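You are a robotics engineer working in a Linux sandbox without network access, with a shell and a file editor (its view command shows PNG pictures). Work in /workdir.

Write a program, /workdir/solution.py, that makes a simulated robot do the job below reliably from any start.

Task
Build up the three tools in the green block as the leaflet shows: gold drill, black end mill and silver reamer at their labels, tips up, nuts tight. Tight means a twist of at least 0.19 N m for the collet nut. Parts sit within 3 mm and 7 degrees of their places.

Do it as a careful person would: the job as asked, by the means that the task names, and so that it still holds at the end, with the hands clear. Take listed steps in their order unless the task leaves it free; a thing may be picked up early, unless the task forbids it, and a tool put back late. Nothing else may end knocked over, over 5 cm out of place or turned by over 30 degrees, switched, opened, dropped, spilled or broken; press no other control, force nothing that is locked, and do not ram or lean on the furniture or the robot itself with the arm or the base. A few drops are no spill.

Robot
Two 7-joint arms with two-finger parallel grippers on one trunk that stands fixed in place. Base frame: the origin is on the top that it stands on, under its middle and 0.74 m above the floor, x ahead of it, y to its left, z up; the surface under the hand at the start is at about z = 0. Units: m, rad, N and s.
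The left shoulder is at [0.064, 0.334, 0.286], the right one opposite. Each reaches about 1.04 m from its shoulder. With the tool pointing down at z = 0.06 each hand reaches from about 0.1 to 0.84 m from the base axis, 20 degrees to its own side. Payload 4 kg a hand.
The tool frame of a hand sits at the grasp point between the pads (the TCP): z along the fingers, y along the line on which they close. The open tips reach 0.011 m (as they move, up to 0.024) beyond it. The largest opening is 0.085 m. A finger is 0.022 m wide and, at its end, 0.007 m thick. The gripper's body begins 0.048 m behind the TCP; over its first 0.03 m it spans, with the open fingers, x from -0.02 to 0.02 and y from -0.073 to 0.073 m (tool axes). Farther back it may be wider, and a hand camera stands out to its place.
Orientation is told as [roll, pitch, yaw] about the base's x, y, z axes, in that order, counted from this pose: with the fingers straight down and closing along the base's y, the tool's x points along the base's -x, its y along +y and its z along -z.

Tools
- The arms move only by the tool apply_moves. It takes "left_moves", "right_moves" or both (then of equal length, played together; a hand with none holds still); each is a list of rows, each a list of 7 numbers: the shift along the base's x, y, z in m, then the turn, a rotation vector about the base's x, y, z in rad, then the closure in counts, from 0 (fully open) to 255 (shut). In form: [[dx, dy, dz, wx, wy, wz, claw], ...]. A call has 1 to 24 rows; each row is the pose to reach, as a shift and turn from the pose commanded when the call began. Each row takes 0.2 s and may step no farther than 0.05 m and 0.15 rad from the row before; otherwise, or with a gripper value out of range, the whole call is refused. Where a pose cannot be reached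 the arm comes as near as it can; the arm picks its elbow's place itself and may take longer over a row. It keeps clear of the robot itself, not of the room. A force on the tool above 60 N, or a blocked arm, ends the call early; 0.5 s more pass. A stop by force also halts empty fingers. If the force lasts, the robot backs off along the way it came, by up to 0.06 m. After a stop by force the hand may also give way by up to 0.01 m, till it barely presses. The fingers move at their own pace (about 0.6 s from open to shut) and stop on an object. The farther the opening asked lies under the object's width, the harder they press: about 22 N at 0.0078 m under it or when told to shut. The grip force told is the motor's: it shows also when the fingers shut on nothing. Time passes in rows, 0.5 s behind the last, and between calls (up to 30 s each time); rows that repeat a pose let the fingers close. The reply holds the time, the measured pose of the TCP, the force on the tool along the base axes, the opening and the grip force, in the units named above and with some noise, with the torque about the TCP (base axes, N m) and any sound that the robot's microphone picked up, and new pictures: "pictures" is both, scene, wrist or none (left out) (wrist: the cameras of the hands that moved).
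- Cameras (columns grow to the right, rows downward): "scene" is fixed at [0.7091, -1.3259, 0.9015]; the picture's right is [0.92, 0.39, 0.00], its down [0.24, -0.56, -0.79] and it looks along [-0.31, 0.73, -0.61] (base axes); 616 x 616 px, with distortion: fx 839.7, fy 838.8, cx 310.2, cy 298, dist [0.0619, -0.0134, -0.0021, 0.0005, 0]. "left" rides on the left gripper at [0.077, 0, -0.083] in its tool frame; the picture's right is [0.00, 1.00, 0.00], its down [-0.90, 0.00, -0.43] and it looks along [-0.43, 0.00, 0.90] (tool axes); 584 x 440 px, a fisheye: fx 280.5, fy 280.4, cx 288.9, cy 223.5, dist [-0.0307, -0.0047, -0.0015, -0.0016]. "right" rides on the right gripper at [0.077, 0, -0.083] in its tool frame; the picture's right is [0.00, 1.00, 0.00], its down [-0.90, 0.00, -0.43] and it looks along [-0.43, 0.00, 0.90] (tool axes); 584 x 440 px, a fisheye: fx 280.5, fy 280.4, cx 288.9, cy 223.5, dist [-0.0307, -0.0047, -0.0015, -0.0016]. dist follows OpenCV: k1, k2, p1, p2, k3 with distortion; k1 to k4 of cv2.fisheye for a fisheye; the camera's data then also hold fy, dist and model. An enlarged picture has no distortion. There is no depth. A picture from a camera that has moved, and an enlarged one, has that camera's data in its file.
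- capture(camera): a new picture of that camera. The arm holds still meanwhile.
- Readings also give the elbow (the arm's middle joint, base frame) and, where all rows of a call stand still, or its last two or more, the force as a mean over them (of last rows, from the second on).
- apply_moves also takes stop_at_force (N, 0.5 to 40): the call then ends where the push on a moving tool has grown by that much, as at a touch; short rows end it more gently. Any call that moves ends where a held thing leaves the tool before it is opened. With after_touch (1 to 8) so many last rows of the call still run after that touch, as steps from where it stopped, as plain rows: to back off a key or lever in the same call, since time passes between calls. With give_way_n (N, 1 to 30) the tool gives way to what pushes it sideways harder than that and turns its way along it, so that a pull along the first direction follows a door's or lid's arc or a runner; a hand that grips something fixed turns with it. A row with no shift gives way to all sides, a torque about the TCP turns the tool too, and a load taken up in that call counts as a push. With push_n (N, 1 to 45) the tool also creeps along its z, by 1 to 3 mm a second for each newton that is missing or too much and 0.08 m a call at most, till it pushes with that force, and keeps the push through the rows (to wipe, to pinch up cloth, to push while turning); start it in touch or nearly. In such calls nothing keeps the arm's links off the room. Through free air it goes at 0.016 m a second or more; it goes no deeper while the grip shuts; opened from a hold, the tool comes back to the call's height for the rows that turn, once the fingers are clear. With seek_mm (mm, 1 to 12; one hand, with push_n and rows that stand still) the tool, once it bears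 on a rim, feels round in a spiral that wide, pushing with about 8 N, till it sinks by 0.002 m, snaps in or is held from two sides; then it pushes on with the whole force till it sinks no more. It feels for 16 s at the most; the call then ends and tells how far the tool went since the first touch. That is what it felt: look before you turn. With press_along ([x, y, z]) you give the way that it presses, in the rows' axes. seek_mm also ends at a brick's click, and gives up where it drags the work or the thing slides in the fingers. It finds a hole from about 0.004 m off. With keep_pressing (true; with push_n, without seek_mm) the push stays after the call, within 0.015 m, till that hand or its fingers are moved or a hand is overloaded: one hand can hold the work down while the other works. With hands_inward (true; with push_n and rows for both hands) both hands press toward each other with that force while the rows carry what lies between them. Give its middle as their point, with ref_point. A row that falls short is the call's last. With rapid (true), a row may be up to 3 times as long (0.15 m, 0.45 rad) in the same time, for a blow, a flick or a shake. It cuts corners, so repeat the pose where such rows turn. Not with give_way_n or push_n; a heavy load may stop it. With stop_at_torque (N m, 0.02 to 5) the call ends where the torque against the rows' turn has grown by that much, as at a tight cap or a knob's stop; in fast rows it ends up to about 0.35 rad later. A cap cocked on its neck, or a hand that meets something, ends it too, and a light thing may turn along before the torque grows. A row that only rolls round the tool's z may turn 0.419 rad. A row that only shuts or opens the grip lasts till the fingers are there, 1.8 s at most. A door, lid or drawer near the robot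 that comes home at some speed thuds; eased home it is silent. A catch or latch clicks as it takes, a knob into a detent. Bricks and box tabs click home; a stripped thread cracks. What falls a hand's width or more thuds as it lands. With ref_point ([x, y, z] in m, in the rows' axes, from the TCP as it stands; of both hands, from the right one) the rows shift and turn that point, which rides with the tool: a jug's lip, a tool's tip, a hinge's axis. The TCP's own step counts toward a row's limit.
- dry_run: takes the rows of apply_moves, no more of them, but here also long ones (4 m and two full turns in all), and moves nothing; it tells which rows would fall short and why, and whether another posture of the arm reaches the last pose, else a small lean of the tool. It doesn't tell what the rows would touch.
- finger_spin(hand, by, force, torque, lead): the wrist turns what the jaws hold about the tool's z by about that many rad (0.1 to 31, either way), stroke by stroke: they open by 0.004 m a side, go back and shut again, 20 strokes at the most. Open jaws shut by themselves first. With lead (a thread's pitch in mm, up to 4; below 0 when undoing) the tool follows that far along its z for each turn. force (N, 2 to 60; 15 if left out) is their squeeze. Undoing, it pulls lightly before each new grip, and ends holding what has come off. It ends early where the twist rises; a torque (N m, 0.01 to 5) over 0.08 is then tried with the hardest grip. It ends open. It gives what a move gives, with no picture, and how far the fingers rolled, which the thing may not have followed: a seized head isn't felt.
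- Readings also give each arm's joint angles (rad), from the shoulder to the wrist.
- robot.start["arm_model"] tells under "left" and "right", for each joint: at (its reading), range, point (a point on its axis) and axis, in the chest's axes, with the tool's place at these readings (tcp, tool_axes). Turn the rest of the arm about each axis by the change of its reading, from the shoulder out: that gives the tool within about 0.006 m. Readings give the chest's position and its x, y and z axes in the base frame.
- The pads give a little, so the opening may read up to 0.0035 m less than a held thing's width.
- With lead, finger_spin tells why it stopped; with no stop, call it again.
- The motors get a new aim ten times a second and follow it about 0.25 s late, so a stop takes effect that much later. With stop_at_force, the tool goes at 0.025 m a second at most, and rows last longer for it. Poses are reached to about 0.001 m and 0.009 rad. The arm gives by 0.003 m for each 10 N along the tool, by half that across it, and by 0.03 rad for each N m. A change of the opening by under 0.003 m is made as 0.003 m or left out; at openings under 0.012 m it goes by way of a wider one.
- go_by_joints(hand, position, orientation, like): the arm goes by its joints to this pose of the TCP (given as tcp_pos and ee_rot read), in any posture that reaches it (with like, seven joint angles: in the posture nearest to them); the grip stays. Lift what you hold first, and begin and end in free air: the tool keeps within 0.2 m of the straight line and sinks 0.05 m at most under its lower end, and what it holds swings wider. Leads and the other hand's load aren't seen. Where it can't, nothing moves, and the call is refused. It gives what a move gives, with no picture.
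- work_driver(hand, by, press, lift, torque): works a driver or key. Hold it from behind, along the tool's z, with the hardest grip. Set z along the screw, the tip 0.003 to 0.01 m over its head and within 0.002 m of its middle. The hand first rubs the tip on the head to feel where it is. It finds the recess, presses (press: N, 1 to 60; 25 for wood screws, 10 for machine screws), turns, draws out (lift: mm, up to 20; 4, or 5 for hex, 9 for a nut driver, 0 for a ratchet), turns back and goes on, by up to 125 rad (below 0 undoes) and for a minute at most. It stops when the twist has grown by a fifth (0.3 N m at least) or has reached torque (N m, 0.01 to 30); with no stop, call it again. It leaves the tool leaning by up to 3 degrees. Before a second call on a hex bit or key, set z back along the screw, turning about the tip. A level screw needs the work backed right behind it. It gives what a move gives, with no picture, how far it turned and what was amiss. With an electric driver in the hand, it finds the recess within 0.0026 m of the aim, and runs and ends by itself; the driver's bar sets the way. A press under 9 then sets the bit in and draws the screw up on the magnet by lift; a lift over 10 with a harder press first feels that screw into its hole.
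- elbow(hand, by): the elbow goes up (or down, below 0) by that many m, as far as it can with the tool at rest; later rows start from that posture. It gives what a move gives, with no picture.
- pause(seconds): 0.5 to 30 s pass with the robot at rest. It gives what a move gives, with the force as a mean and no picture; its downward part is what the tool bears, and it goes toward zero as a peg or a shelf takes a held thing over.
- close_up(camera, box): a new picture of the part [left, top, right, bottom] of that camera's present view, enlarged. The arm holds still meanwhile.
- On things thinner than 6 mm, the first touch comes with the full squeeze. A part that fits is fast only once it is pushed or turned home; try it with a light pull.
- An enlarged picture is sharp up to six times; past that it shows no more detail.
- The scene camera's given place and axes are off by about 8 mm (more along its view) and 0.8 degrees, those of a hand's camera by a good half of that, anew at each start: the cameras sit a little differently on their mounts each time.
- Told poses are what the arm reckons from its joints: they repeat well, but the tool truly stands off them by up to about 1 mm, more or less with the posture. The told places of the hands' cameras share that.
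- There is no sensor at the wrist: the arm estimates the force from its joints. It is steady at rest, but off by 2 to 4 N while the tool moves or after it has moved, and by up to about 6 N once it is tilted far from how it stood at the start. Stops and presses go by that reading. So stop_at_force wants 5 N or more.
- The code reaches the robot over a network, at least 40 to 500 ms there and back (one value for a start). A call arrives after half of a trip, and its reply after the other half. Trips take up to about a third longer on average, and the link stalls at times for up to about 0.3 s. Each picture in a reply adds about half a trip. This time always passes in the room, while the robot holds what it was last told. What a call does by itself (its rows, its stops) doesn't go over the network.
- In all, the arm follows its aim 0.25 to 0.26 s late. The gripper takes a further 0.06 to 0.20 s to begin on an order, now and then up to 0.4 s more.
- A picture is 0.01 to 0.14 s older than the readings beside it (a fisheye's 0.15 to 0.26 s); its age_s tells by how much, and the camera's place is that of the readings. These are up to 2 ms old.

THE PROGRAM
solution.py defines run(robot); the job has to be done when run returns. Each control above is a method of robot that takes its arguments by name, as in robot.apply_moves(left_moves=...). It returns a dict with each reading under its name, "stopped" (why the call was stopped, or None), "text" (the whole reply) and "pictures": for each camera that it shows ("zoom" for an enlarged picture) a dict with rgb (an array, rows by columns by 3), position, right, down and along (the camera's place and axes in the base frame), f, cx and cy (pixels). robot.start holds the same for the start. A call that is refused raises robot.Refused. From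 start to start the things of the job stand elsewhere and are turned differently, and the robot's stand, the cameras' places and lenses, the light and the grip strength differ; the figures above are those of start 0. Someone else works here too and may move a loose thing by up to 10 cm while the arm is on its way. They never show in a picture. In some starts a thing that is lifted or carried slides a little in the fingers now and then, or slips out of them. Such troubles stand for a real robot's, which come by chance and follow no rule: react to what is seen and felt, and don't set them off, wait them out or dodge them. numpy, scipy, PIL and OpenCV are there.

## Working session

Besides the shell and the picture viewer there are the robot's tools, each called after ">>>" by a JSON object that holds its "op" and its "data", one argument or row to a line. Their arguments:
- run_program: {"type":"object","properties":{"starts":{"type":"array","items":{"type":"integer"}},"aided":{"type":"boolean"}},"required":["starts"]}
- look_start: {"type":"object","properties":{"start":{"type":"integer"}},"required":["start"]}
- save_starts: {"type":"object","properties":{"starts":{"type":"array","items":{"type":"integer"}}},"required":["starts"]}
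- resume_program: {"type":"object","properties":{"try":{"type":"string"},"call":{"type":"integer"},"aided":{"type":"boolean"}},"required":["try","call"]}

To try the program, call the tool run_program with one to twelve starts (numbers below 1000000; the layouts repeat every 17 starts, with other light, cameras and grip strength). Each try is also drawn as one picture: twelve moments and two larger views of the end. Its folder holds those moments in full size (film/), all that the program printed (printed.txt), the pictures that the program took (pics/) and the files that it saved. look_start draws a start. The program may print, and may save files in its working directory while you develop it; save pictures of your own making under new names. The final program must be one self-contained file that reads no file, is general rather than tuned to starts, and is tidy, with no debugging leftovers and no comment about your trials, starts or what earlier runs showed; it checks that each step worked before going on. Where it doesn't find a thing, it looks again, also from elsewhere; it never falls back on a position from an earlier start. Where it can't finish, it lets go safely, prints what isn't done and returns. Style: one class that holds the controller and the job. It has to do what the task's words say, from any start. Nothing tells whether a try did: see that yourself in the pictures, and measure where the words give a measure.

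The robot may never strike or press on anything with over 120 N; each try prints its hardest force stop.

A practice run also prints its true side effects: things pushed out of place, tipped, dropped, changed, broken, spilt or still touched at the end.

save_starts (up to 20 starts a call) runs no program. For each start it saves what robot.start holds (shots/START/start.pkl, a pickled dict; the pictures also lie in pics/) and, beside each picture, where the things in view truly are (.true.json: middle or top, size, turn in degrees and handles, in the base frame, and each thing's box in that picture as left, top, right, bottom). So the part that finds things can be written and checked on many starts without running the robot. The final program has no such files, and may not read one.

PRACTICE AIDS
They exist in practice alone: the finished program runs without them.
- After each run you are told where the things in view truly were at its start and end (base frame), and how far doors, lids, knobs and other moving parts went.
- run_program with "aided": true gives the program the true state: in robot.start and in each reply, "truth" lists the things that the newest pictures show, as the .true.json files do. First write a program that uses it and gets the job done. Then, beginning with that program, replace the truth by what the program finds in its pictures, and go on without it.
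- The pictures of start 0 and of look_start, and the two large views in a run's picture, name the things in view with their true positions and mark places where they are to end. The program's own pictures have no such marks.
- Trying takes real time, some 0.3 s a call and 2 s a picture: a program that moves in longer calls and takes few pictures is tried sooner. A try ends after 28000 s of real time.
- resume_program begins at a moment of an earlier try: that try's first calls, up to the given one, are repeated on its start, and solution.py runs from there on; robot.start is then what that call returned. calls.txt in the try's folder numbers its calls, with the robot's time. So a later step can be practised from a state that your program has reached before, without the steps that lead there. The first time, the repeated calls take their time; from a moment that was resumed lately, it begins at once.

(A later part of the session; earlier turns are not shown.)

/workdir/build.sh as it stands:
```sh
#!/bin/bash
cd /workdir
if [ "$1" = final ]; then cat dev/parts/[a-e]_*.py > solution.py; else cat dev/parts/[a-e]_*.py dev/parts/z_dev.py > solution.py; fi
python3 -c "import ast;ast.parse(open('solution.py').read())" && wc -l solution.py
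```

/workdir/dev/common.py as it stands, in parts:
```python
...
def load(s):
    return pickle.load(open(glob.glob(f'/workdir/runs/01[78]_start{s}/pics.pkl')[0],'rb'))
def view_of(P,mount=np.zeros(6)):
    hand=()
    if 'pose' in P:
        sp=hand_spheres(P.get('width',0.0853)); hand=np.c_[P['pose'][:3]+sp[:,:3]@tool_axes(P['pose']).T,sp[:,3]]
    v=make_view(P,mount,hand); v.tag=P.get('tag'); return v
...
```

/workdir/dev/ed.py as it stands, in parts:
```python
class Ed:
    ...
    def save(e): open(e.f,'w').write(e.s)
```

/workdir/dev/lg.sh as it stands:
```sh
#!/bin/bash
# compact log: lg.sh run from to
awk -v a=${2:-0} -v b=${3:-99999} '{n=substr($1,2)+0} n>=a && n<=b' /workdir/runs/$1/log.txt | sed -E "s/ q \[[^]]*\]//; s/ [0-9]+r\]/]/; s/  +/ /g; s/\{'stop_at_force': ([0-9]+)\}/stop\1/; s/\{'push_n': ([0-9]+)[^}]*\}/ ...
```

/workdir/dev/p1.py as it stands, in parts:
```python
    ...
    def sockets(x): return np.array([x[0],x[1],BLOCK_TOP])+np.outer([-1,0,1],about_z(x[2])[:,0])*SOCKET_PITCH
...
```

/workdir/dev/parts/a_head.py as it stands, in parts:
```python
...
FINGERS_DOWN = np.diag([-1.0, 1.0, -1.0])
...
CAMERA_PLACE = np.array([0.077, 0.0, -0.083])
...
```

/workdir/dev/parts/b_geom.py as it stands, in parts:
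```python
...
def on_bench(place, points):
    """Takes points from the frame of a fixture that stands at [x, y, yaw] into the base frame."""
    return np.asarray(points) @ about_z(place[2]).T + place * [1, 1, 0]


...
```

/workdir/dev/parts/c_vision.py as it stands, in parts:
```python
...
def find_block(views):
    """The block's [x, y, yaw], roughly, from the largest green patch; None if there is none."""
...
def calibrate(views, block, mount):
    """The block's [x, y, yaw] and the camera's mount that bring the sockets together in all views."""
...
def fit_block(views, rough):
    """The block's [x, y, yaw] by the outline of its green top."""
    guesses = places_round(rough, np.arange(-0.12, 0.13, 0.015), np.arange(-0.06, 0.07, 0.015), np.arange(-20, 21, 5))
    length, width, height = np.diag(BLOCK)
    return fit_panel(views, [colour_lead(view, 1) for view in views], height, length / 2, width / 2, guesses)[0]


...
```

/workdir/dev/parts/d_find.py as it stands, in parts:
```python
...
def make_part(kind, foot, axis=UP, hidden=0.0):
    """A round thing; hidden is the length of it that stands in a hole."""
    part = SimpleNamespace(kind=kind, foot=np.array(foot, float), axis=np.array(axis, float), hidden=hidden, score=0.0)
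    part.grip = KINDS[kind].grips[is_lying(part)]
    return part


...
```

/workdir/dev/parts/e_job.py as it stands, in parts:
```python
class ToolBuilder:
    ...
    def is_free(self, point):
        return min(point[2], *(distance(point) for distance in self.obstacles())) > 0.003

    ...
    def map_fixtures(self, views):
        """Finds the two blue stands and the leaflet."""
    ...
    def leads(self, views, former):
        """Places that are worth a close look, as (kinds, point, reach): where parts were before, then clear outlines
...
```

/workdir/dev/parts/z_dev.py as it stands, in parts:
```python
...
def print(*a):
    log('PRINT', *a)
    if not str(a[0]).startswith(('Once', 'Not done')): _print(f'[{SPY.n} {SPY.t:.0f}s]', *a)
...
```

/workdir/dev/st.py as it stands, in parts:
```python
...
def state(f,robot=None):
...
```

```bash
cd /workdir; dev/lg.sh 029_start14 294 375 200; grep -E "twist|sight|PRINT|stroke" runs/029_start14/log.txt | cut -c1-200
```

```text
[294 580s] fixtures [0.2976 -0.2689 5.4991] [-0.002 0.0026 -0.0021 -0.0029 0.0038 -0.0031] (array([0.4296, -0.4694, 8.6279]), array([0.0712, -0.0974, 8.6401]), array([0.4027, -0.0969, 5.5169]))
[294 580s] ===== 294 tighten [(0.0, None)]
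[295 585s] go_by 0 off 0.6 dq 0.03 [0.2537 -0.3308 0.1742] [-0.415 0.178 -2.232] F [-0.7 -2. -2.1] Tz -0.17 w 0.0531 0.1 
[296 590s] go_by 0 off 0.4 dq 0.16 [0.298 -0.2697 0.2023] [-0.002 -0.002 -2.595] F [-0.6 -0.4 -0.9] Tz -0.15 w 0.0531 0.1 
[298 594s] apply 15 stop9 [0.297 -0.2701 0.1158] [-0.002 0. -2.602] F [-1.1 -0.8 0.7] Tz -0.03 w 0.0531 0.0 
[298 594s] stroke 22 [0.2977 -0.2697 0.117 0. 0. -2.6] -5.33
[299 596s] apply 2 [0.2968 -0.269 0.1166] [0.004 0.002 -2.606] F [-0.3 0.4 -0.6] Tz -0.08 w 0.0416 42.8 
[300 598s] apply 7 {'rapid': True} [0.2971 -0.2689 0.1161] [0.003 0. 0.944] F [-2.1 1.5 1.8] Tz -0.1 w 0.0416 42.5 
[301 600s] apply 2 [0.2971 -0.27 0.116] [0.003 0.002 0.952] F [0. -0.4 0.6] Tz 0.02 w 0.0535 0.1 
[302 602s] apply 7 {'rapid': True} [0.2972 -0.2702 0.1172] [0. 0.002 -2.601] F [-1.6 -2.1 -2.7] Tz -0.06 w 0.0535 0.0 
[303 604s] apply 2 [0.2967 -0.2694 0.117] [0. -0.002 -2.607] F [-3.5 -1.5 -1.4] Tz -0.08 w 0.0416 42.6 
[304 607s] apply 7 {'rapid': True} [0.2975 -0.2686 0.1164] [0.003 0.002 0.948] F [-1.3 2.3 1.9] Tz -0.04 w 0.0416 42.5 
[305 609s] apply 2 [0.2975 -0.2685 0.1163] [0.002 0.002 0.948] F [0.6 -0.6 -1.4] Tz -0.08 w 0.0535 0.0 
[306 612s] apply 7 {'rapid': True} [0.2972 -0.2698 0.1164] [0.007 0.002 -2.599] F [-1.6 -1.3 -2.1] Tz -0.05 w 0.0535 0.1 
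[307 613s] apply 2 [0.2968 -0.2691 0.1163] [0.007 0.002 -2.603] F [-1.6 0.1 -2.4] Tz 0.03 w 0.0416 42.7 
[308 616s] apply 7 {'rapid': True} [0.297 -0.2687 0.116] [0.009 0.004 0.941] F [-1.3 1.4 -2.6] Tz 0.05 w 0.0416 42.5 
[309 617s] apply 2 [0.297 -0.2697 0.1156] [0.002 -0.002 0.949] F [-1.1 -1.2 -2.5] Tz -0.14 w 0.0535 0.1 
[310 620s] apply 7 {'rapid': True} [0.2982 -0.27 0.1166] [0.002 0.004 -2.599] F [-0.9 -1.1 -1.5] Tz 0.0 w 0.0535 0.0 
[311 622s] apply 2 [0.2975 -0.2691 0.1166] [0.005 0.003 -2.602] F [-1.3 -0.4 -2.] Tz -0.1 w 0.0416 42.3 
[312 625s] apply 7 {'rapid': True} [0.2969 -0.2691 0.1159] [0.009 0.001 0.943] F [-2.1 1.6 -1.1] Tz 0.02 w 0.0416 42.7 
[313 626s] apply 2 [0.2976 -0.2694 0.1159] [0. 0.002 0.944] F [-1.6 -1.3 -0.7] Tz -0.13 w 0.0528 0.0 
[314 628s] apply 7 {'rapid': True} [0.2981 -0.2703 0.1168] [0. 0.002 -2.599] F [0. -0.5 -1.8] Tz -0.15 w 0.0528 0.1 
[315 631s] apply 2 [0.2972 -0.269 0.1169] [-0.003 0.003 -2.606] F [-1.3 1.2 -2.2] Tz -0.09 w 0.0416 42.7 
[316 634s] apply 7 {'rapid': True} [0.2969 -0.2691 0.1164] [-0.002 0. 0.948] F [-3.6 -0.4 1.6] Tz 0.02 w 0.0416 42.1 
[317 635s] apply 2 [0.297 -0.27 0.1162] [0.005 0.004 0.947] F [-1.6 -1. -1.1] Tz 0.04 w 0.0528 0.0 
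[318 638s] apply 7 {'rapid': True} [0.2979 -0.2698 0.1165] [0. 0.007 -2.602] F [-0.1 -0.7 -1.1] Tz 0.0 w 0.0528 0.0 
[319 639s] apply 2 [0.297 -0.2689 0.1166] [0.002 0.007 -2.602] F [-1.4 0.6 -1.5] Tz -0.08 w 0.0416 42.3 
[320 642s] apply 7 {'rapid': True} [0.2973 -0.2691 0.1158] [0.004 -0.002 0.953] F [-1. 3.5 -2.8] Tz -0.19 w 0.0416 42.7 
[321 643s] apply 2 [0.2973 -0.2701 0.1161] [0. 0.005 0.948] F [-0.5 -0.7 -1.9] Tz -0.27 w 0.0528 0.1 
[322 646s] apply 7 {'rapid': True} [0.2977 -0.2699 0.1166] [0. 0.005 -2.599] F [-1.8 -0.2 -0.9] Tz 0.03 w 0.0528 0.0 
[323 648s] apply 2 [0.2969 -0.2688 0.1171] [0.002 0.005 -2.601] F [-2.2 2.4 -1.3] Tz -0.04 w 0.0416 42.5 
[324 650s] apply 7 {'rapid': True} [0.297 -0.2692 0.1164] [0. -0.002 0.944] F [-1.4 1.2 1.] Tz 0.07 w 0.0416 42.2 
[325 652s] apply 2 [0.2973 -0.2698 0.1159] [0. -0.002 0.944] F [-0.8 -0.3 -2.4] Tz -0.05 w 0.0528 0.0 
[326 654s] apply 7 {'rapid': True} [0.2977 -0.2701 0.1167] [-0.002 0.003 -2.604] F [-1.1 0. -1.4] Tz -0.03 w 0.0528 0.1 
[327 656s] apply 2 [0.2971 -0.2693 0.1167] [-0.002 0.005 -2.604] F [-1.5 2.3 -1.] Tz -0.06 w 0.0416 42.8 
[328 658s] apply 7 {'rapid': True} [0.2973 -0.2688 0.1157] [0. -0.002 0.949] F [0.2 2.9 -2.2] Tz -0.06 w 0.0416 42.6 
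[329 660s] apply 2 [0.2971 -0.2697 0.1157] [0. -0.002 0.949] F [0.3 0.5 -2.4] Tz -0.02 w 0.0528 0.1 
[330 662s] apply 7 {'rapid': True} [0.2969 -0.2693 0.1161] [-0.003 0.003 -2.604] F [-1.4 -1.5 -2.7] Tz -0.24 w 0.0528 0.1 
[331 665s] apply 2 [0.2972 -0.2689 0.1166] [0. 0.004 -2.604] F [-0.5 2.1 -2.7] Tz 0.04 w 0.0416 41.8 
[332 667s] apply 7 {'rapid': True} [0.2968 -0.2693 0.1158] [0. -0.002 0.946] F [-1.2 -0.4 -0.7] Tz 0.01 w 0.0416 42.2 
[333 669s] apply 2 [0.2968 -0.2693 0.1158] [0. -0.002 0.946] F [-0.5 -0.4 -0.9] Tz 0.05 w 0.0528 0.1 
[334 671s] apply 7 {'rapid': True} [0.2974 -0.2693 0.1166] [0. 0.005 -2.597] F [0.1 -1.7 -1.8] Tz -0.07 w 0.0528 0.0 
[335 673s] apply 2 [0.297 -0.2692 0.1168] [-0.003 0.002 -2.602] F [-2. 0.4 -1.] Tz -0.06 w 0.0416 42.4 
[336 675s] apply 7 {'rapid': True} [0.2964 -0.2694 0.1155] [0.002 0.002 0.965] F [-1.7 -1.4 -2.4] Tz 0.44 w 0.0416 43.3 
[337 677s] apply 2 [0.2974 -0.2696 0.1156] [0.001 0.002 0.948] F [-0.6 0.4 -3.2] Tz -0.06 w 0.0528 0.1 
[338 680s] apply 7 {'rapid': True} [0.2975 -0.2695 0.117] [0.002 0.007 -2.602] F [-0.4 -0.2 -3.3] Tz 0.03 w 0.0528 0.1 
[339 681s] apply 2 [0.297 -0.2692 0.1171] [0.002 0.007 -2.6] F [-1.9 2.2 -3.] Tz -0.05 w 0.0416 43.0 
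[340 684s] apply 7 {'rapid': True} [0.2969 -0.269 0.1154] [0.005 0. 0.965] F [-1.6 0.3 -3.1] Tz 0.48 w 0.0416 42.3 
[341 685s] apply 2 [0.2971 -0.2699 0.1156] [0.005 0. 0.948] F [-1.5 -1.6 -3.6] Tz -0.17 w 0.0528 0.1 
[342 688s] apply 7 {'rapid': True} [0.2979 -0.27 0.1176] [-0.002 0. -2.602] F [-0.1 -0.4 -2.9] Tz -0.01 w 0.0528 0.0 
[343 689s] apply 1 {'rapid': True} [0.2977 -0.2699 0.1166] [0. -0.002 -2.704] F [-1.6 -1.7 -1.6] Tz -0.07 w 0.0528 0.0 
[344 690s] apply 1 {'rapid': True} [0.2976 -0.2687 0.1165] [0.003 0.005 -2.803] F [-0.7 -0.4 -1.8] Tz -0.02 w 0.0528 0.0 
[345 691s] apply 1 {'rapid': True} [0.2976 -0.2699 0.1161] [0.003 0.003 -2.899] F [-0.9 -1.2 -2.7] Tz -0.06 w 0.0528 0.0 
[346 692s] apply 1 {'rapid': True} [0.2975 -0.2697 0.1173] [0.003 0.004 -2.991] F [-1.5 -1.3 -3.5] Tz -0.23 w 0.0528 0.1 
[347 693s] apply 1 {'rapid': True} [0.2976 -0.2697 0.117] [0.004 0.003 -3.091] F [-0.8 -0.1 -1.7] Tz -0.06 w 0.0528 0.1 
[348 694s] apply 1 {'rapid': True} [0.2975 -0.2701 0.1165] [0.004 0.003 3.093] F [-1. 0.5 -1.3] Tz -0.14 w 0.0528 0.0 
[349 695s] apply 1 {'rapid': True} [0.2972 -0.2699 0.1164] [0.004 0.004 2.993] F [-1.1 0.2 -1.5] Tz -0.08 w 0.0528 0.0 
[350 696s] apply 1 {'rapid': True} [0.2973 -0.2699 0.1163] [0.004 0.003 2.899] F [-1.1 -0.7 -2.2] Tz -0.15 w 0.0528 0.0 
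[350 696s] twist -0.101
[351 697s] apply 2 {'rapid': True} [0.2979 -0.27 0.1168] [0. 0.003 -2.602] F [-1.3 -1. -2.] Tz -0.17 w 0.0528 0.0 
[352 698s] apply 2 [0.2974 -0.2689 0.1171] [0. 0.005 -2.604] F [-1. 1.4 -1.5] Tz -0.05 w 0.0416 42.6 
[353 699s] apply 1 {'rapid': True} [0.2961 -0.2693 0.1169] [0.002 -0.002 -2.683] F [-4.9 1.8 0.] Tz 0.48 w 0.0416 43.1 
[354 700s] apply 1 {'rapid': True} [0.297 -0.2692 0.1168] [-0.002 0.005 -2.787] F [-1.1 -0.1 -1.9] Tz 0.4 w 0.0416 42.9 
[355 701s] apply 1 {'rapid': True} [0.2966 -0.2693 0.1167] [-0.001 0.002 -2.878] F [-3.1 2.4 -2.7] Tz 0.47 w 0.0416 42.9 
[356 702s] apply 1 {'rapid': True} [0.2967 -0.2692 0.1167] [-0.004 0. -2.973] F [-2.8 2.9 -1.6] Tz 0.54 w 0.0416 43.5 
[357 703s] apply 1 {'rapid': True} [0.2972 -0.2691 0.1166] [-0.003 0.007 -3.074] F [-0.5 1.5 -2.2] Tz 0.59 w 0.0416 42.7 
[358 704s] apply 1 {'rapid': True} [0.2967 -0.2691 0.1165] [-0.002 0.005 3.114] F [-0.9 2.8 -2.] Tz 0.53 w 0.0416 42.7 
[359 705s] apply 1 {'rapid': True} [0.2974 -0.2691 0.1165] [-0.001 0.005 3.016] F [-0.8 1.9 -1.5] Tz 0.49 w 0.0416 42.4 
[360 706s] apply 1 {'rapid': True} [0.2974 -0.2693 0.1165] [-0.001 -0.002 2.917] F [0. 3.4 -1.9] Tz 0.49 w 0.0416 42.5 
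[360 706s] twist 0.499
[361 708s] apply 2 [0.2973 -0.2693 0.1165] [-0.001 -0.002 2.918] F [-0.3 -0.5 -1.9] Tz 0.04 w 0.0528 0.1 
[362 710s] apply 7 [0.2973 -0.2699 0.1769] [0. -0.002 2.901] F [-1.3 -0.8 -1.1] Tz -0.04 w 0.0528 0.1 
[364 718s] go_by 0 off 0.5 dq 0.04 [0.2966 -0.2674 0.2169] [0. -0.353 -1.315] F [-0.8 0.2 -2.8] Tz -0.21 w 0.0528 0.0 
[365 718s] sight nut mid [0.2976 -0.2698 0.1108] tilt 1.6 score 0.43 ERR [0.6 -0.8 -2.2] true tilt 0 yaw -44.0 foot 0.0998 axis off [0.1 -0.8 0.] views [np.float64(0.46), np.float64(0.57)]
[365 718s] ===== 365 install [(-0.095, 'nut')]
[365 718s] take nut mid [0.4713 -0.5094 0.035] tilt 0.0 score 0.44 ERR [1.3 -0.4 0.] true tilt 0 yaw -44.0 socket -0.095
[366 722s] go_by 0 off 1.1 dq 0.01 [0.4763 -0.3457 0.1598] [-0.002 -0.002 -1.873] F [-2.4 -0.7 -1.8] Tz -0.03 w 0.0528 0.2 
[367 724s] go_by 0 off 0.7 dq 0.01 [0.4717 -0.51 0.135] [-0.004 -0.002 -2.622] F [-1. -1.6 -2.7] Tz -0.13 w 0.0528 0.0 
[370 726s] apply 3 [0.4707 -0.5086 0.135] [0.001 0.005 -2.611] F [-1.1 -1.5 -2.6] Tz -0.06 w 0.0528 0.2 
[370 726s] hover nut mid [0.4714 -0.5089 0.035] tilt 0.0 score 0.48 ERR [1.4 0.1 0.] true tilt 0 yaw -44.0
[371 730s] apply 15 stop9 [0.4711 -0.5083 0.0488] [0.004 0. -2.618] F [-1.8 0.1 -1.5] Tz -0.13 w 0.0528 0.2 
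[372 732s] apply 2 [0.4716 -0.5083 0.049] [0.002 -0.003 -2.618] F [-2. 0.4 -2.1] Tz -0.08 w 0.0419 43.1 
[373 734s] apply 10 [0.4715 -0.5083 0.1629] [0.002 -0.005 -2.618] F [-1.1 0.2 -3.3] Tz -0.07 w 0.0419 42.7 
[373 734s] taken [0.4716 -0.5083 0.049 0.002 -0.003 -2.618] held [-0.0004 0. 0.025] [-0.003 0. -1.]
[374 737s] go_by 0 off 0.4 dq 0.03 [0.3892 -0.3027 0.2355] [-0.028 -0.005 -2.04] F [-0.1 -0.8 -2.9] Tz -0.04 w 0.0419 42.2 
[375 739s] go_by 0 off 0.5 dq 0.05 [0.2303 -0.2013 0.2119] [0. -0.003 -1.653] F [-1.5 -0.8 -2.4] Tz -0.1 w 0.0419 42.9 
[298 594s 15r] stroke 22 [ 0.2977 -0.2697  0.117   0.      0.     -2.6   ] -5.33
[350 696s 229r] twist -0.101
[360 706s 256r] twist 0.499
[365 718s 267r] sight nut mid [ 0.2976 -0.2698  0.1108] tilt 1.6 score 0.43 ERR [ 0.6 -0.8 -2.2] true tilt 0 yaw -44.0 foot 0.0998 axis off [ 0.1 -0.8  0. ] views [np.float64(0.46), np.float64(0.57)]
[384 756s 316r] sight nut mid [ 0.2304 -0.2021  0.1188] tilt 0.4 score 0.52 ERR [ 0.4 -0.1 -0.2] true tilt 0 yaw 11.0 foot 0.1078 axis off [ 0.1 -0.4  0. ] views [np.float64(0.4), np.float64(0.59)]
[387 763s 323r] stroke 22 [ 0.2303 -0.2018  0.1185  0.      0.     -0.    ] -2.73
[439 865s 486r] twist -0.055
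[449 877s 516r] twist 0.496
[454 890s 531r] sight nut mid [ 0.2304 -0.2014  0.1116] tilt 2.8 score 0.49 ERR [ 0.4 -0.4 -1.4] true tilt 0 yaw 11.0 foot 0.1007 axis off [-0.1 -0.   0. ] views [np.float64(0.45), np.float64(0.57)]
[473 930s 583r] sight nut mid [ 0.3643 -0.3364  0.1188] tilt 1.0 score 0.39 ERR [ 0.3 -0.4 -0.2] true tilt 0 yaw -9.0 foot 0.1078 axis off [-0.9 -0.5  0. ] views [np.float64(0.4), np.float64(0.59)]
[476 937s 590r] stroke 22 [ 0.3644 -0.3367  0.1225  0.      0.     -2.6   ] -5.33
[528 1039s 767r] twist -0.158
[538 1050s 787r] twist 0.516
[543 1059s 798r] sight nut mid [ 0.3645 -0.3364  0.1126] tilt 1.0 score 0.37 ERR [ 0.5 -0.4 -0.4] true tilt 0 yaw -9.0 foot 0.1016 axis off [-0.5 -0.7  0. ] views [np.float64(0.45), np.float64(0.57)]
[543 1059s 798r] PRINT The three tools are built and their nuts are tight.
[545 1062s 800r] PRINT real 800 pics 14 MB 148
```

```bash
cd /workdir; grep -il "crack" runs/*/log.txt runs/*/printed.txt | head; ./build.sh final
```

```text
1422 solution.py
```

>>> {"op": "run_program", "data": {
  "starts": [34,37]
}}

```text
start 34: the program ran to its end; ended at 1190 s after 551 calls; force stops 0; side effects: none; picture: runs/030_start34/film.png
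truly, at the start (base frame, m): collet chuck middle [0.187, 0.009, 0.049], turned -23.0 degrees; collet middle [0.22, -0.332, 0.018], turned 100.0 degrees; twist drill middle [0.469, -0.522, 0.044], turned -34.0 degrees; collet chuck middle [0.318, -0.168, 0.049], turned -52.0 degrees; collet middle [0.626, -0.586, 0.018], turned 29.0 degrees; end mill middle [0.508, -0.462, 0.041], turned -34.0 degrees; collet chuck middle [0.108, -0.218, 0.049], turned -8.0 degrees; collet middle [0.337, -0.529, 0.018], turned -154.0 degrees; reamer middle [0.429, -0.582, 0.046], turned -34.0 degrees; collet nut middle [0.477, -0.614, 0.035], turned -34.0 degrees; collet nut middle [0.517, -0.554, 0.035], turned -34.0 degrees; collet nut middle [0.557, -0.494, 0.035], turned -34.0 degrees; collet stand middle [0.469, -0.522, 0.012], turned -34.0 degrees; leaflet middle [0.547, -0.086, 0.133], turned -35.0 degrees
truly, at the end (base frame, m): collet chuck middle [0.297, -0.269, 0.063], turned 134.0 degrees; collet middle [0.364, -0.336, 0.106], turned 112.0 degrees; twist drill middle [0.23, -0.202, 0.126], turned 32.0 degrees; collet chuck middle [0.23, -0.202, 0.063], turned -46.0 degrees; collet middle [0.297, -0.269, 0.106], turned 66.0 degrees; end mill middle [0.297, -0.269, 0.123], turned 2.0 degrees; collet chuck middle [0.364, -0.336, 0.063], turned 134.0 degrees; collet middle [0.23, -0.202, 0.106], turned -83.0 degrees; reamer middle [0.364, -0.336, 0.128], turned 76.0 degrees; collet nut middle [0.23, -0.202, 0.113], turned -160.0 degrees; collet nut middle [0.364, -0.336, 0.113], turned -9.0 degrees; collet nut middle [0.297, -0.269, 0.113], turned -55.0 degrees; leaflet middle [0.547, -0.086, 0.133], turned -35.0 degrees; collet stand middle [0.469, -0.522, 0.012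], turned -34.0 degrees; blue holder stand middle [0.071, -0.099, 0.028], turned -45.0 degrees
Once more: the chuck does not sit right.
The three tools are built and their nuts are tight.

start 37: the program ran to its end; ended at 4919 s after 2129 calls; force stops 0; side effects: none; picture: runs/030_start37/film.png
truly, at the start (base frame, m): collet chuck middle [0.235, 0.366, 0.049], turned -27.0 degrees; collet middle [0.196, 0.427, 0.018], turned 80.0 degrees; twist drill middle [0.094, 0.12, 0.044], turned -133.0 degrees; collet chuck middle [0.449, 0.241, 0.049], turned -77.0 degrees; collet middle [0.406, 0.184, 0.018], turned 175.0 degrees; end mill middle [0.147, 0.071, 0.041], turned -133.0 degrees; collet chuck middle [0.247, 0.516, 0.049], turned -34.0 degrees; collet middle [0.181, 0.33, 0.018], turned -148.0 degrees; reamer middle [0.041, 0.168, 0.046], turned -133.0 degrees; collet nut middle [0.002, 0.126, 0.035], turned -133.0 degrees; collet nut middle [0.055, 0.077, 0.035], turned -133.0 degrees; collet nut middle [0.108, 0.028, 0.035], turned -133.0 degrees; leaflet middle [0.494, 0.007, 0.133], turned -140.0 degrees; blue holder stand middle [0.466, 0.495, 0.028], turned -135.0 degrees; collet stand middle [0.094, 0.12, 0.012], turned -133.0 degrees
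truly, at the end (base frame, m): collet chuck middle [0.23, 0.202, 0.063], turned -136.0 degrees; collet middle [0.337, 0.59, 0.018], turned 143.0 degrees; twist drill middle [0.094, 0.12, 0.044], turned -133.0 degrees; collet chuck middle [0.297, 0.269, 0.063], turned -134.0 degrees; collet middle [0.364, 0.336, 0.106], turned -141.0 degrees; end mill middle [0.147, 0.071, 0.041], turned -133.0 degrees; collet chuck middle [0.364, 0.336, 0.063], turned -136.0 degrees; collet middle [0.297, 0.269, 0.106], turned -164.0 degrees; reamer middle [0.041, 0.168, 0.046], turned -133.0 degrees; collet nut middle [0.002, 0.126, 0.035], turned -133.0 degrees; collet nut middle [0.055, 0.077, 0.035], turned -133.0 degrees; collet nut middle [0.108, 0.028, 0.035], turned -133.0 degrees; collet stand middle [0.094, 0.12, 0.012], turned -133.0 degrees; leaflet middle [0.494, 0.007, 0.133], turned -140.0 degrees
Once more: the collet has slipped out of the fingers.
Once more: the collet has slipped out of the fingers.
Once more: the collet is out of reach.
Once more: the collet is out of reach.
Once more: the collet is out of reach.
Once more: the collet is out of reach.
Once more: the collet is out of reach.
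Once more: the collet is out of reach.
Once more: the collet is out of reach.
Stopped: this step has been tried too often.
Not done for the mill: cutter, nut, tightening.
Not done for the drill: cutter, nut, tightening.
Not done for the reamer: collet, cutter, nut, tightening.
```

View /workdir/runs/030_start37/film.png

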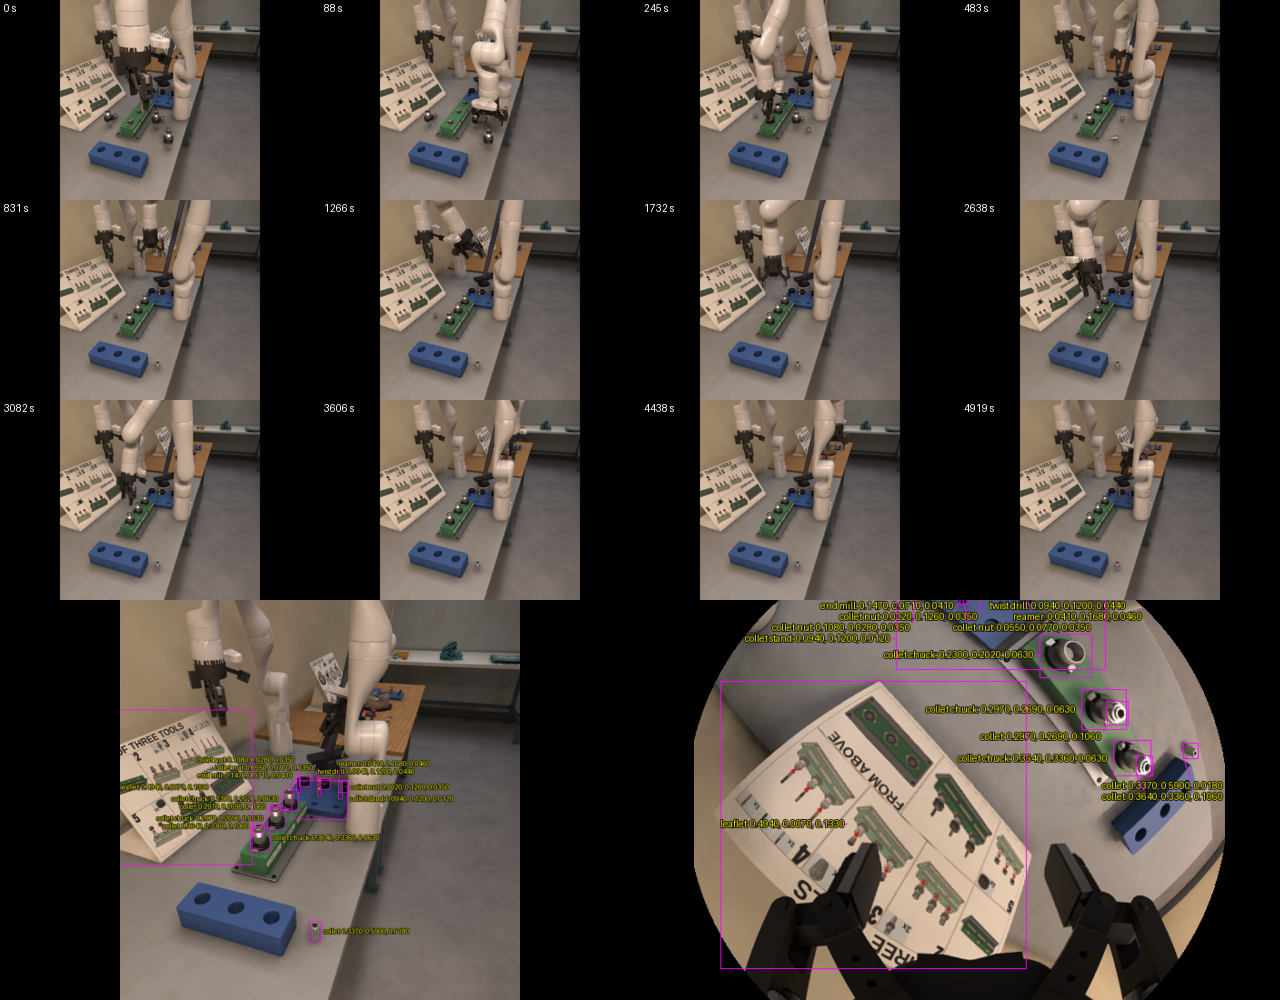

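```bash
cd /workdir; ls runs/030_start37; ls runs/030_start37/pics | wc -l; sed -n 1,12p runs/030_start37/calls.txt | cut -c1-200; wc -l runs/030_start37/calls.txt
```

```text
calls.txt
film
film.png
pics
printed.txt
solution.py
1124
1 0.3 s capture
2 5.9 s go_by_joints
3 6.1 s capture
4 10.1 s go_by_joints
5 10.4 s capture
6 13.7 s go_by_joints
7 14.0 s capture
8 19.3 s go_by_joints
9 19.6 s capture
10 20.0 s close_up
11 20.4 s close_up
12 25.1 s go_by_joints
1929 runs/030_start37/calls.txt
```

```bash
cd /workdir; ls runs/030_start37/pics | tail -14; tail -22 runs/030_start37/calls.txt | tr '\n' ';'; cat mont.py; python3 - <<'E'
import glob
from PIL import Image
fs=sorted(glob.glob('/workdir/runs/030_start37/pics/*.png'),key=lambda f:int(f.split('/')[-1].split('_')[0]))
print(len(fs))
fs=fs[-12:]
W=Image.new('RGB',(1200,900))
for i,f in enumerate(fs): W.paste(Image.open(f).convert('RGB').resize((300,300)),(i%4*300,i//4*300))
W.save('/tmp/a.png')
E
```

```text
955_zoom.json
955_zoom.png
963_zoom.json
963_zoom.png
966_zoom.json
966_zoom.png
982_zoom.json
982_zoom.png
984_zoom.json
984_zoom.png
995_zoom.json
995_zoom.png
997_zoom.json
997_zoom.png
1908 4849.3 s go_by_joints;1909 4851.8 s go_by_joints;1910 4852.1 s close_up;1911 4855.8 s go_by_joints;1912 4856.0 s close_up;1913 4860.3 s go_by_joints;1914 4860.5 s close_up;1915 4866.7 s go_by_joints;1916 4868.4 s go_by_joints;1917 4871.5 s go_by_joints;1918 4874.9 s go_by_joints;1919 4877.2 s go_by_joints;1920 4877.4 s close_up;1921 4903.4 s go_by_joints;1922 4906.4 s go_by_joints;1923 4910.2 s go_by_joints;1924 4910.4 s close_up;1925 4913.3 s go_by_joints;1926 4915.9 s go_by_joints;1927 4916.1 s close_up;1928 4918.0 s apply_moves;1929 4919.2 s apply_moves;import sys
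from PIL import Image
def mont(files,out,cols=3,size=None):
    ims=[Image.open(f).convert('RGB') if isinstance(f,str) else Image.fromarray(f) for f in files]
    if size: ims=[i.resize((size,int(i.height*size/i.width)),Image.LANCZOS) for i in ims]
    w=max(i.width for i in ims);h=max(i.height for i in ims)
    rows=(len(ims)+cols-1)//cols
    m=Image.new('RGB',(w*cols,h*rows))
    for k,i in enumerate(ims): m.paste(i,(k%cols*w,k//cols*h))
    m.save(out)
if __name__=='__main__':
    mont(sys.argv[4:],sys.argv[1],int(sys.argv[2]),int(sys.argv[3]) or None)
562
```

View /tmp/a.png

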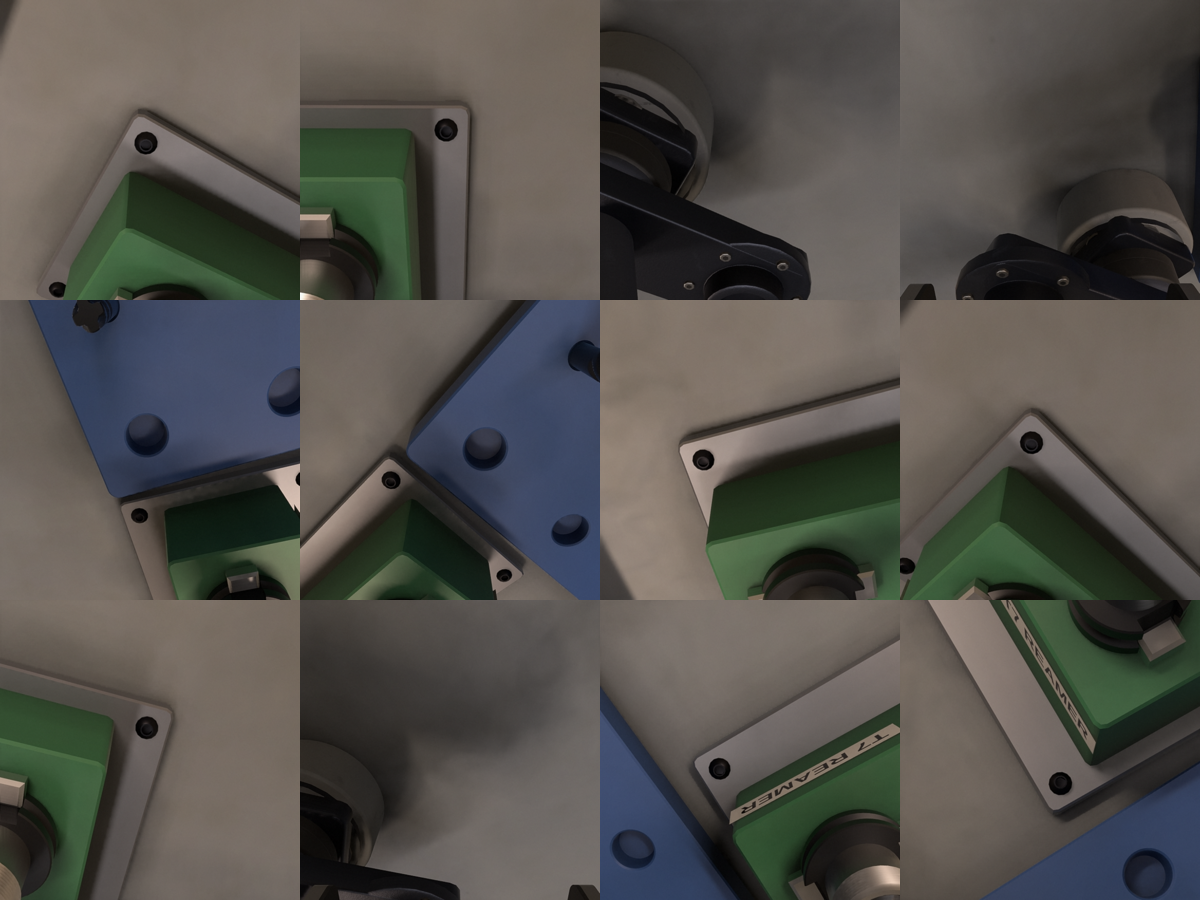

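```bash
cd /workdir; cat dev/surv.py; cat dev/st.py; cat runs/030_start37/pics/1927_zoom.json | head -c 900; echo; grep -n capture runs/030_start37/calls.txt | awk '{printf "%s ", $1}' | sed 's/:[0-9]*//g'; ls runs/030_start37/pics | grep -v zoom | head
```

```text
"""all saved surveys"""
from common import *
import re
class Null:
    Refused=KeyError; start={}
def surveys(pat='../runs/0[2-9]*'):
    out=[]
    for d in sorted(glob.glob(pat)):
        if not glob.glob(d+'/v_*.pkl') or not glob.glob(d+'/state_*'): continue
        last=0
        for l in open(d+'/log.txt'):
            if '] fixtures' in l:
                n=int(l[1:].split()[0]); x=np.array([float(a) for a in re.findall(r'-?\d+\.\d*(?:e-?\d+)?',l.split('fixtures')[1])])
                fs=[f for f in sorted(glob.glob(d+'/v_*.pkl')) if max(last,n-40)<int(f[-8:-4])<=n]; last=n
                out.append(SimpleNamespace(d=d,n=n,block=x[:3],mount=x[3:9],places=x[9:].reshape(3,3),fs=fs))
    return out
def open_survey(s,lost=None):
    Ps=[pickle.load(open(f,'rb')) for f in s.fs]; Ps=[P for P in Ps if P.get('model')=='fisheye'][-7:]
    for P in Ps: P['rgb']=cv2.imdecode(P['rgb'],cv2.IMREAD_UNCHANGED)
    V=[view_of(P,s.mount) for P in Ps]
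    S=pickle.load(open(sorted(glob.glob(s.d+'/state_*'))[0],'rb'))
    J=ToolBuilder(Null()); J.readings=S['readings']; J.hand=S['hand']; J.shoulder=SHOULDERS[J.hand]; J.block=s.block; J.mount=s.mount
    J.lost=lost; J.set_fixtures(*s.places)
    T=[t for t in truths(Ps) if t['name'] in NAME]
    return J,V,T
if __name__=='__main__':
    for s in surveys():
        J,V,T=open_survey(s); print(s.d[8:],s.n,len(V),len(T),[(NAME[t['name']],t['centre'],t['tilt']) for t in T if t['tilt']>5])
from common import *
class Null:
    Refused=KeyError; start={}
def state(f,robot=None):
    S=pickle.load(open(f,'rb')); J=ToolBuilder(robot or Null())
    J.readings=S['readings']; J.block,J.mount,J.hand,J.opening=S['block'],S['mount'],S['hand'],S['opening']; J.shoulder=SHOULDERS[J.hand]
    J.camera=SimpleNamespace(told=S['told'],seen=np.ones((440,584)),**S['cam']); set_mount(J.camera,J.mount); J.set_fixtures(*S['places']); J.places=S['places']
    J.loose=[SimpleNamespace(**p) for p in S['loose']]; J.sockets=[SimpleNamespace(**dict(s,stack=[SimpleNamespace(**p) for p in s['stack']])) for s in S['sockets']]; J.stock_known=True
    for p in J.known_parts(): p.grip=getattr(p,'grip',KINDS[p.kind].grips[is_lying(p)])
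    J.lost=S.get('lost') and SimpleNamespace(**S['lost'])
    return J

1 3 5 7 9 13 18 22 24 166 168 170 172 174 176 178 181 323 325 327 329 331 333 335 337 476 478 480 482 484 486 489 491 603 605 607 609 611 613 615 617 751 753 755 757 759 761 763 766 859 861 863 865 867 869 871 873 994 996 998 1000 1002 1004 1007 1009 1149 1151 1153 1155 1157 1159 1161 1163 1186 1188 1190 1192 1194 1196 1198 1201 1333 1335 1337 1339 1341 1343 1345 1347 1473 1475 1477 1479 1481 1483 1486 1488 1516 1518 1520 1522 1524 1526 1528 1530 1571 1573 1575 1577 1579 1581 1583 1586 1735 1737 1739 1741 1743 1745 1747 1749 1820 1822 1824 1826 1828 1830 1833 1835 000_left.json
000_left.png
000_right.json
000_right.png
000_scene.json
000_scene.png
001_left.json
001_left.png
004_left.json
004_left.pngcat: runs/030_start37/pics/1927_zoom.json: No such file or directory
```

```bash
cd /workdir; cat runs/030_start37/pics/004_left.json; echo; ls runs/030_start37/pics | grep left.png | sort -n | tr '\n' ' '; python3 - <<'E'
import glob
from PIL import Image
fs=sorted(glob.glob('/workdir/runs/030_start37/pics/*left.png'),key=lambda f:int(f.split('/')[-1].split('_')[0]))
fs=fs[-8:]
W=Image.new('RGB',(4*438,660))
for i,f in enumerate(fs): W.paste(Image.open(f).convert('RGB').resize((438,330)),(i%4*438,i//4*330))
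W.save('/tmp/a.png')
E
```

```text
{"position": [0.6311, 0.5037, 0.3485], "right": [0.7095, -0.7047, -0.0025], "down": [-0.7013, -0.7063, 0.0962], "along": [-0.0696, -0.0665, -0.9953], "f": 280.5, "cx": 288.9, "cy": 223.5, "fy": 280.4, "dist": [-0.0307, -0.0047, -0.0015, -0.0016], "model": "fisheye", "age_s": 0.186}
000_left.png 001_left.png 004_left.png 006_left.png 009_left.png 012_left.png 017_left.png 022_left.png 027_left.png 030_left.png 200_left.png 202_left.png 205_left.png 207_left.png 209_left.png 211_left.png 213_left.png 217_left.png 380_left.png 382_left.png 384_left.png 386_left.png 388_left.png 390_left.png 392_left.png 395_left.png 566_left.png 568_left.png 570_left.png 572_left.png 574_left.png 576_left.png 580_left.png 582_left.png 704_left.png 706_left.png 708_left.png 710_left.png 712_left.png 714_left.png 716_left.png 718_left.png 884_left.png 886_left.png 888_left.png 890_left.png 892_left.png 894_left.png 896_left.png 899_left.png 1004_left.png 1006_left.png 1008_left.png 1010_left.png 1012_left.png 1014_left.png 1017_left.png 1019_left.png 1162_left.png 1164_left.png 1166_left.png 1168_left.png 1170_left.png 1172_left.png 1175_left.png 1178_left.png 1351_left.png 1353_left.png 1355_left.png 1357_left.png 1359_left.png 1361_left.png 1363_left.png 1365_left.png 1389_left.png 1391_left.png 1393_left.png 1395_left.png 1397_left.png 1399_left.png 1401_left.png 1404_left.png 1556_left.png 1558_left.png 1560_left.png 1562_left.png 1564_left.png 1566_left.png 1568_left.png 1570_left.png 1717_left.png 1719_left.png 1721_left.png 1723_left.png 1725_left.png 1727_left.png 1730_left.png 1732_left.png 1761_left.png 1763_left.png 1765_left.png 1767_left.png 1769_left.png 1771_left.png 1773_left.png 1775_left.png 1816_left.png 1818_left.png 1820_left.png 1822_left.png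 1824_left.png 1826_left.png 1828_left.png 1832_left.png 2002_left.png 2004_left.png 2006_left.png 2008_left.png 2010_left.png 2012_left.png 2014_left.png 2016_left.png 2096_left.png 2098_left.png 2100_left.png 2102_left.png 2104_left.png 2106_left.png 2109_left.png 2111_left.png 
```

View /tmp/a.png

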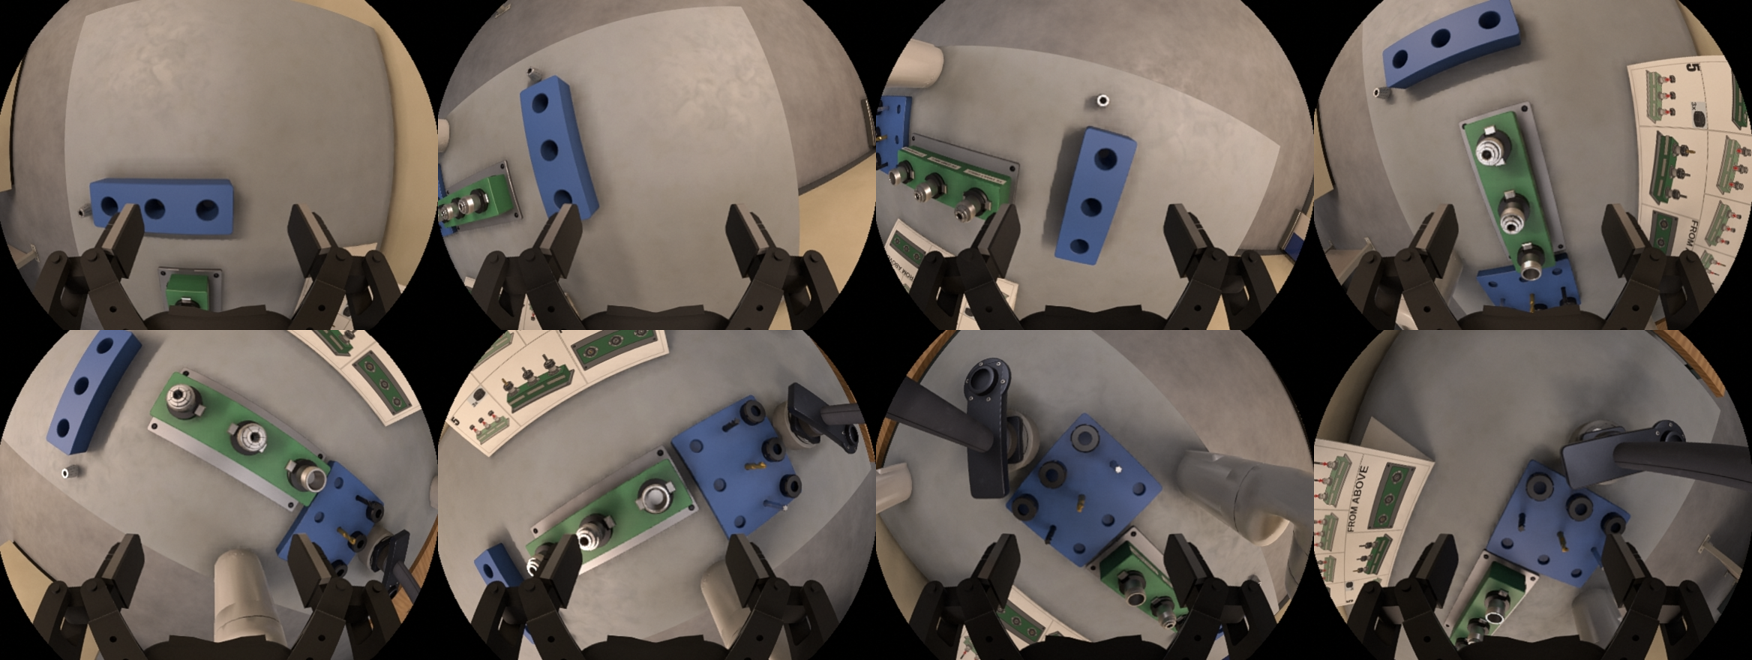

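```bash
cd /workdir/dev; cat > fin.py <<'E'
"""views of a run of the final build"""
from common import *
import json
CAMAX=np.array([[0,1,0],[-0.903,0,-0.43],[-0.43,0,0.903]])
def pic(f):
    P=json.load(open(f[:-3]+'json')); P['rgb']=np.array(Image.open(f).convert('RGB'))
    if P.get('model')=='fisheye':
        A=Rotation.from_matrix(np.array([P['right'],P['down'],P['along']]).T@CAMAX).as_matrix()
        P['pose']=np.r_[P['position']-A@CAMERA_PLACE,Rotation.from_matrix(A@FINGERS_DOWN).as_euler('xyz')]
    return P
def files(d): return sorted(glob.glob(d+'/pics/*.png'),key=lambda f:int(f.split('/')[-1].split('_')[0]))
def num(f): return int(f.split('/')[-1].split('_')[0])
def rig(d,hand,last=45):
    fs=[f for f in files(d) if 1<num(f)<last]
    wide=[view_of(pic(f)) for f in fs if 'zoom' not in f]; close=[view_of(pic(f)) for f in fs if 'zoom' in f]
    b=fit_block(wide,find_block(wide)); b,m=calibrate(wide+close,b,np.zeros(6))
    return b,m
E
cat > f1.py <<'E'
from fin import *
from st import *
d='../runs/030_start37'; b,m=rig(d,'left'); print(b,m)
J=state(sorted(glob.glob('../runs/02*_start3/state_*'))[0]); J.block,J.mount=b,m
J.loose=[]; J.lost=make_part('collet',[0,0,0])
for s in J.sockets: s.stack=[make_part('chuck',on_bench(b,[s.x,0,.014]))]
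for s in J.sockets[:2]: s.stack.append(make_part('collet',on_bench(b,[s.x,0,.088])))
known=[make_part('nut',[*p,.024]) for p in ([.002,.126],[.055,.077],[.108,.028])]+[make_part(k,[*p,.006],hidden=.018) for k,p in (('drill',[.094,.12]),('mill',[.147,.071]),('reamer',[.041,.168]))]
W=[f for f in files(d) if 'left' in f and num(f)>100]
for i in range(2,len(W)//8):
    V=[view_of(pic(f),m) for f in W[8*i:8*i+8]]; J.loose=list(known)
    J.map_fixtures(V); print(num(W[8*i]),[np.round(p,3) for p,_ in J.tops[1::2]])
    L=list(J.leads(V,[])); print('  ',len(L),[(k,len(l[0])) for k,l in enumerate(L) if np.linalg.norm(l[1][:2]-[.337,.59])<.03], 'free',J.is_free(np.array([.337,.59,.017])))
    if i==4: break
for l in L: print(l[0][:2],l[1])
E
python3 f1.py
```

```text
[0.2967 0.269  3.9279] [-0.0016  0.0016  0.0039 -0.0042 -0.0124  0.0003]
566 [array([0.096, 0.12 , 3.966]), array([0.466, 0.493, 3.925])]
   20 [(0, 1), (4, 6)] free True
704 [array([0.095, 0.119, 7.113]), array([0.466, 0.493, 7.069])]
   20 [(0, 1), (1, 6)] free True
884 [array([0.094, 0.119, 7.121]), array([0.466, 0.492, 3.925])]
   20 [(0, 1), (3, 6)] free True
['collet'] [0.3367 0.59   0.0175]
['chuck', 'collet'] [0.6093 0.1788 0.012 ]
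['collet'] [0.4767 0.4997 0.0735]
['chuck', 'collet'] [0.3353 0.5837 0.012 ]
['collet'] [0.2348 0.1382 0.0255]
['chuck', 'collet'] [-0.1733  0.0062  0.012 ]
['collet'] [0.189  0.1111 0.0415]
['chuck', 'collet'] [-0.1266 -0.0022  0.012 ]
['collet'] [0.2481 0.1549 0.0255]
['chuck', 'collet'] [-0.1011 -0.0701  0.012 ]
['collet'] [0.1951 0.1336 0.0415]
['chuck', 'collet'] [0.5626 0.2042 0.012 ]
['collet'] [0.354  0.4102 0.0255]
['chuck', 'collet'] [ 0.0985 -0.2905  0.012 ]
['collet'] [0.1482 0.1741 0.0415]
['chuck', 'collet'] [0.5095 0.359  0.012 ]
['chuck', 'collet'] [0.7322 0.3571 0.012 ]
['chuck', 'collet'] [-0.1117 -0.034   0.012 ]
['chuck', 'collet'] [-0.1286 -0.1868  0.012 ]
['chuck', 'collet'] [-0.1776  0.0529  0.012 ]
```

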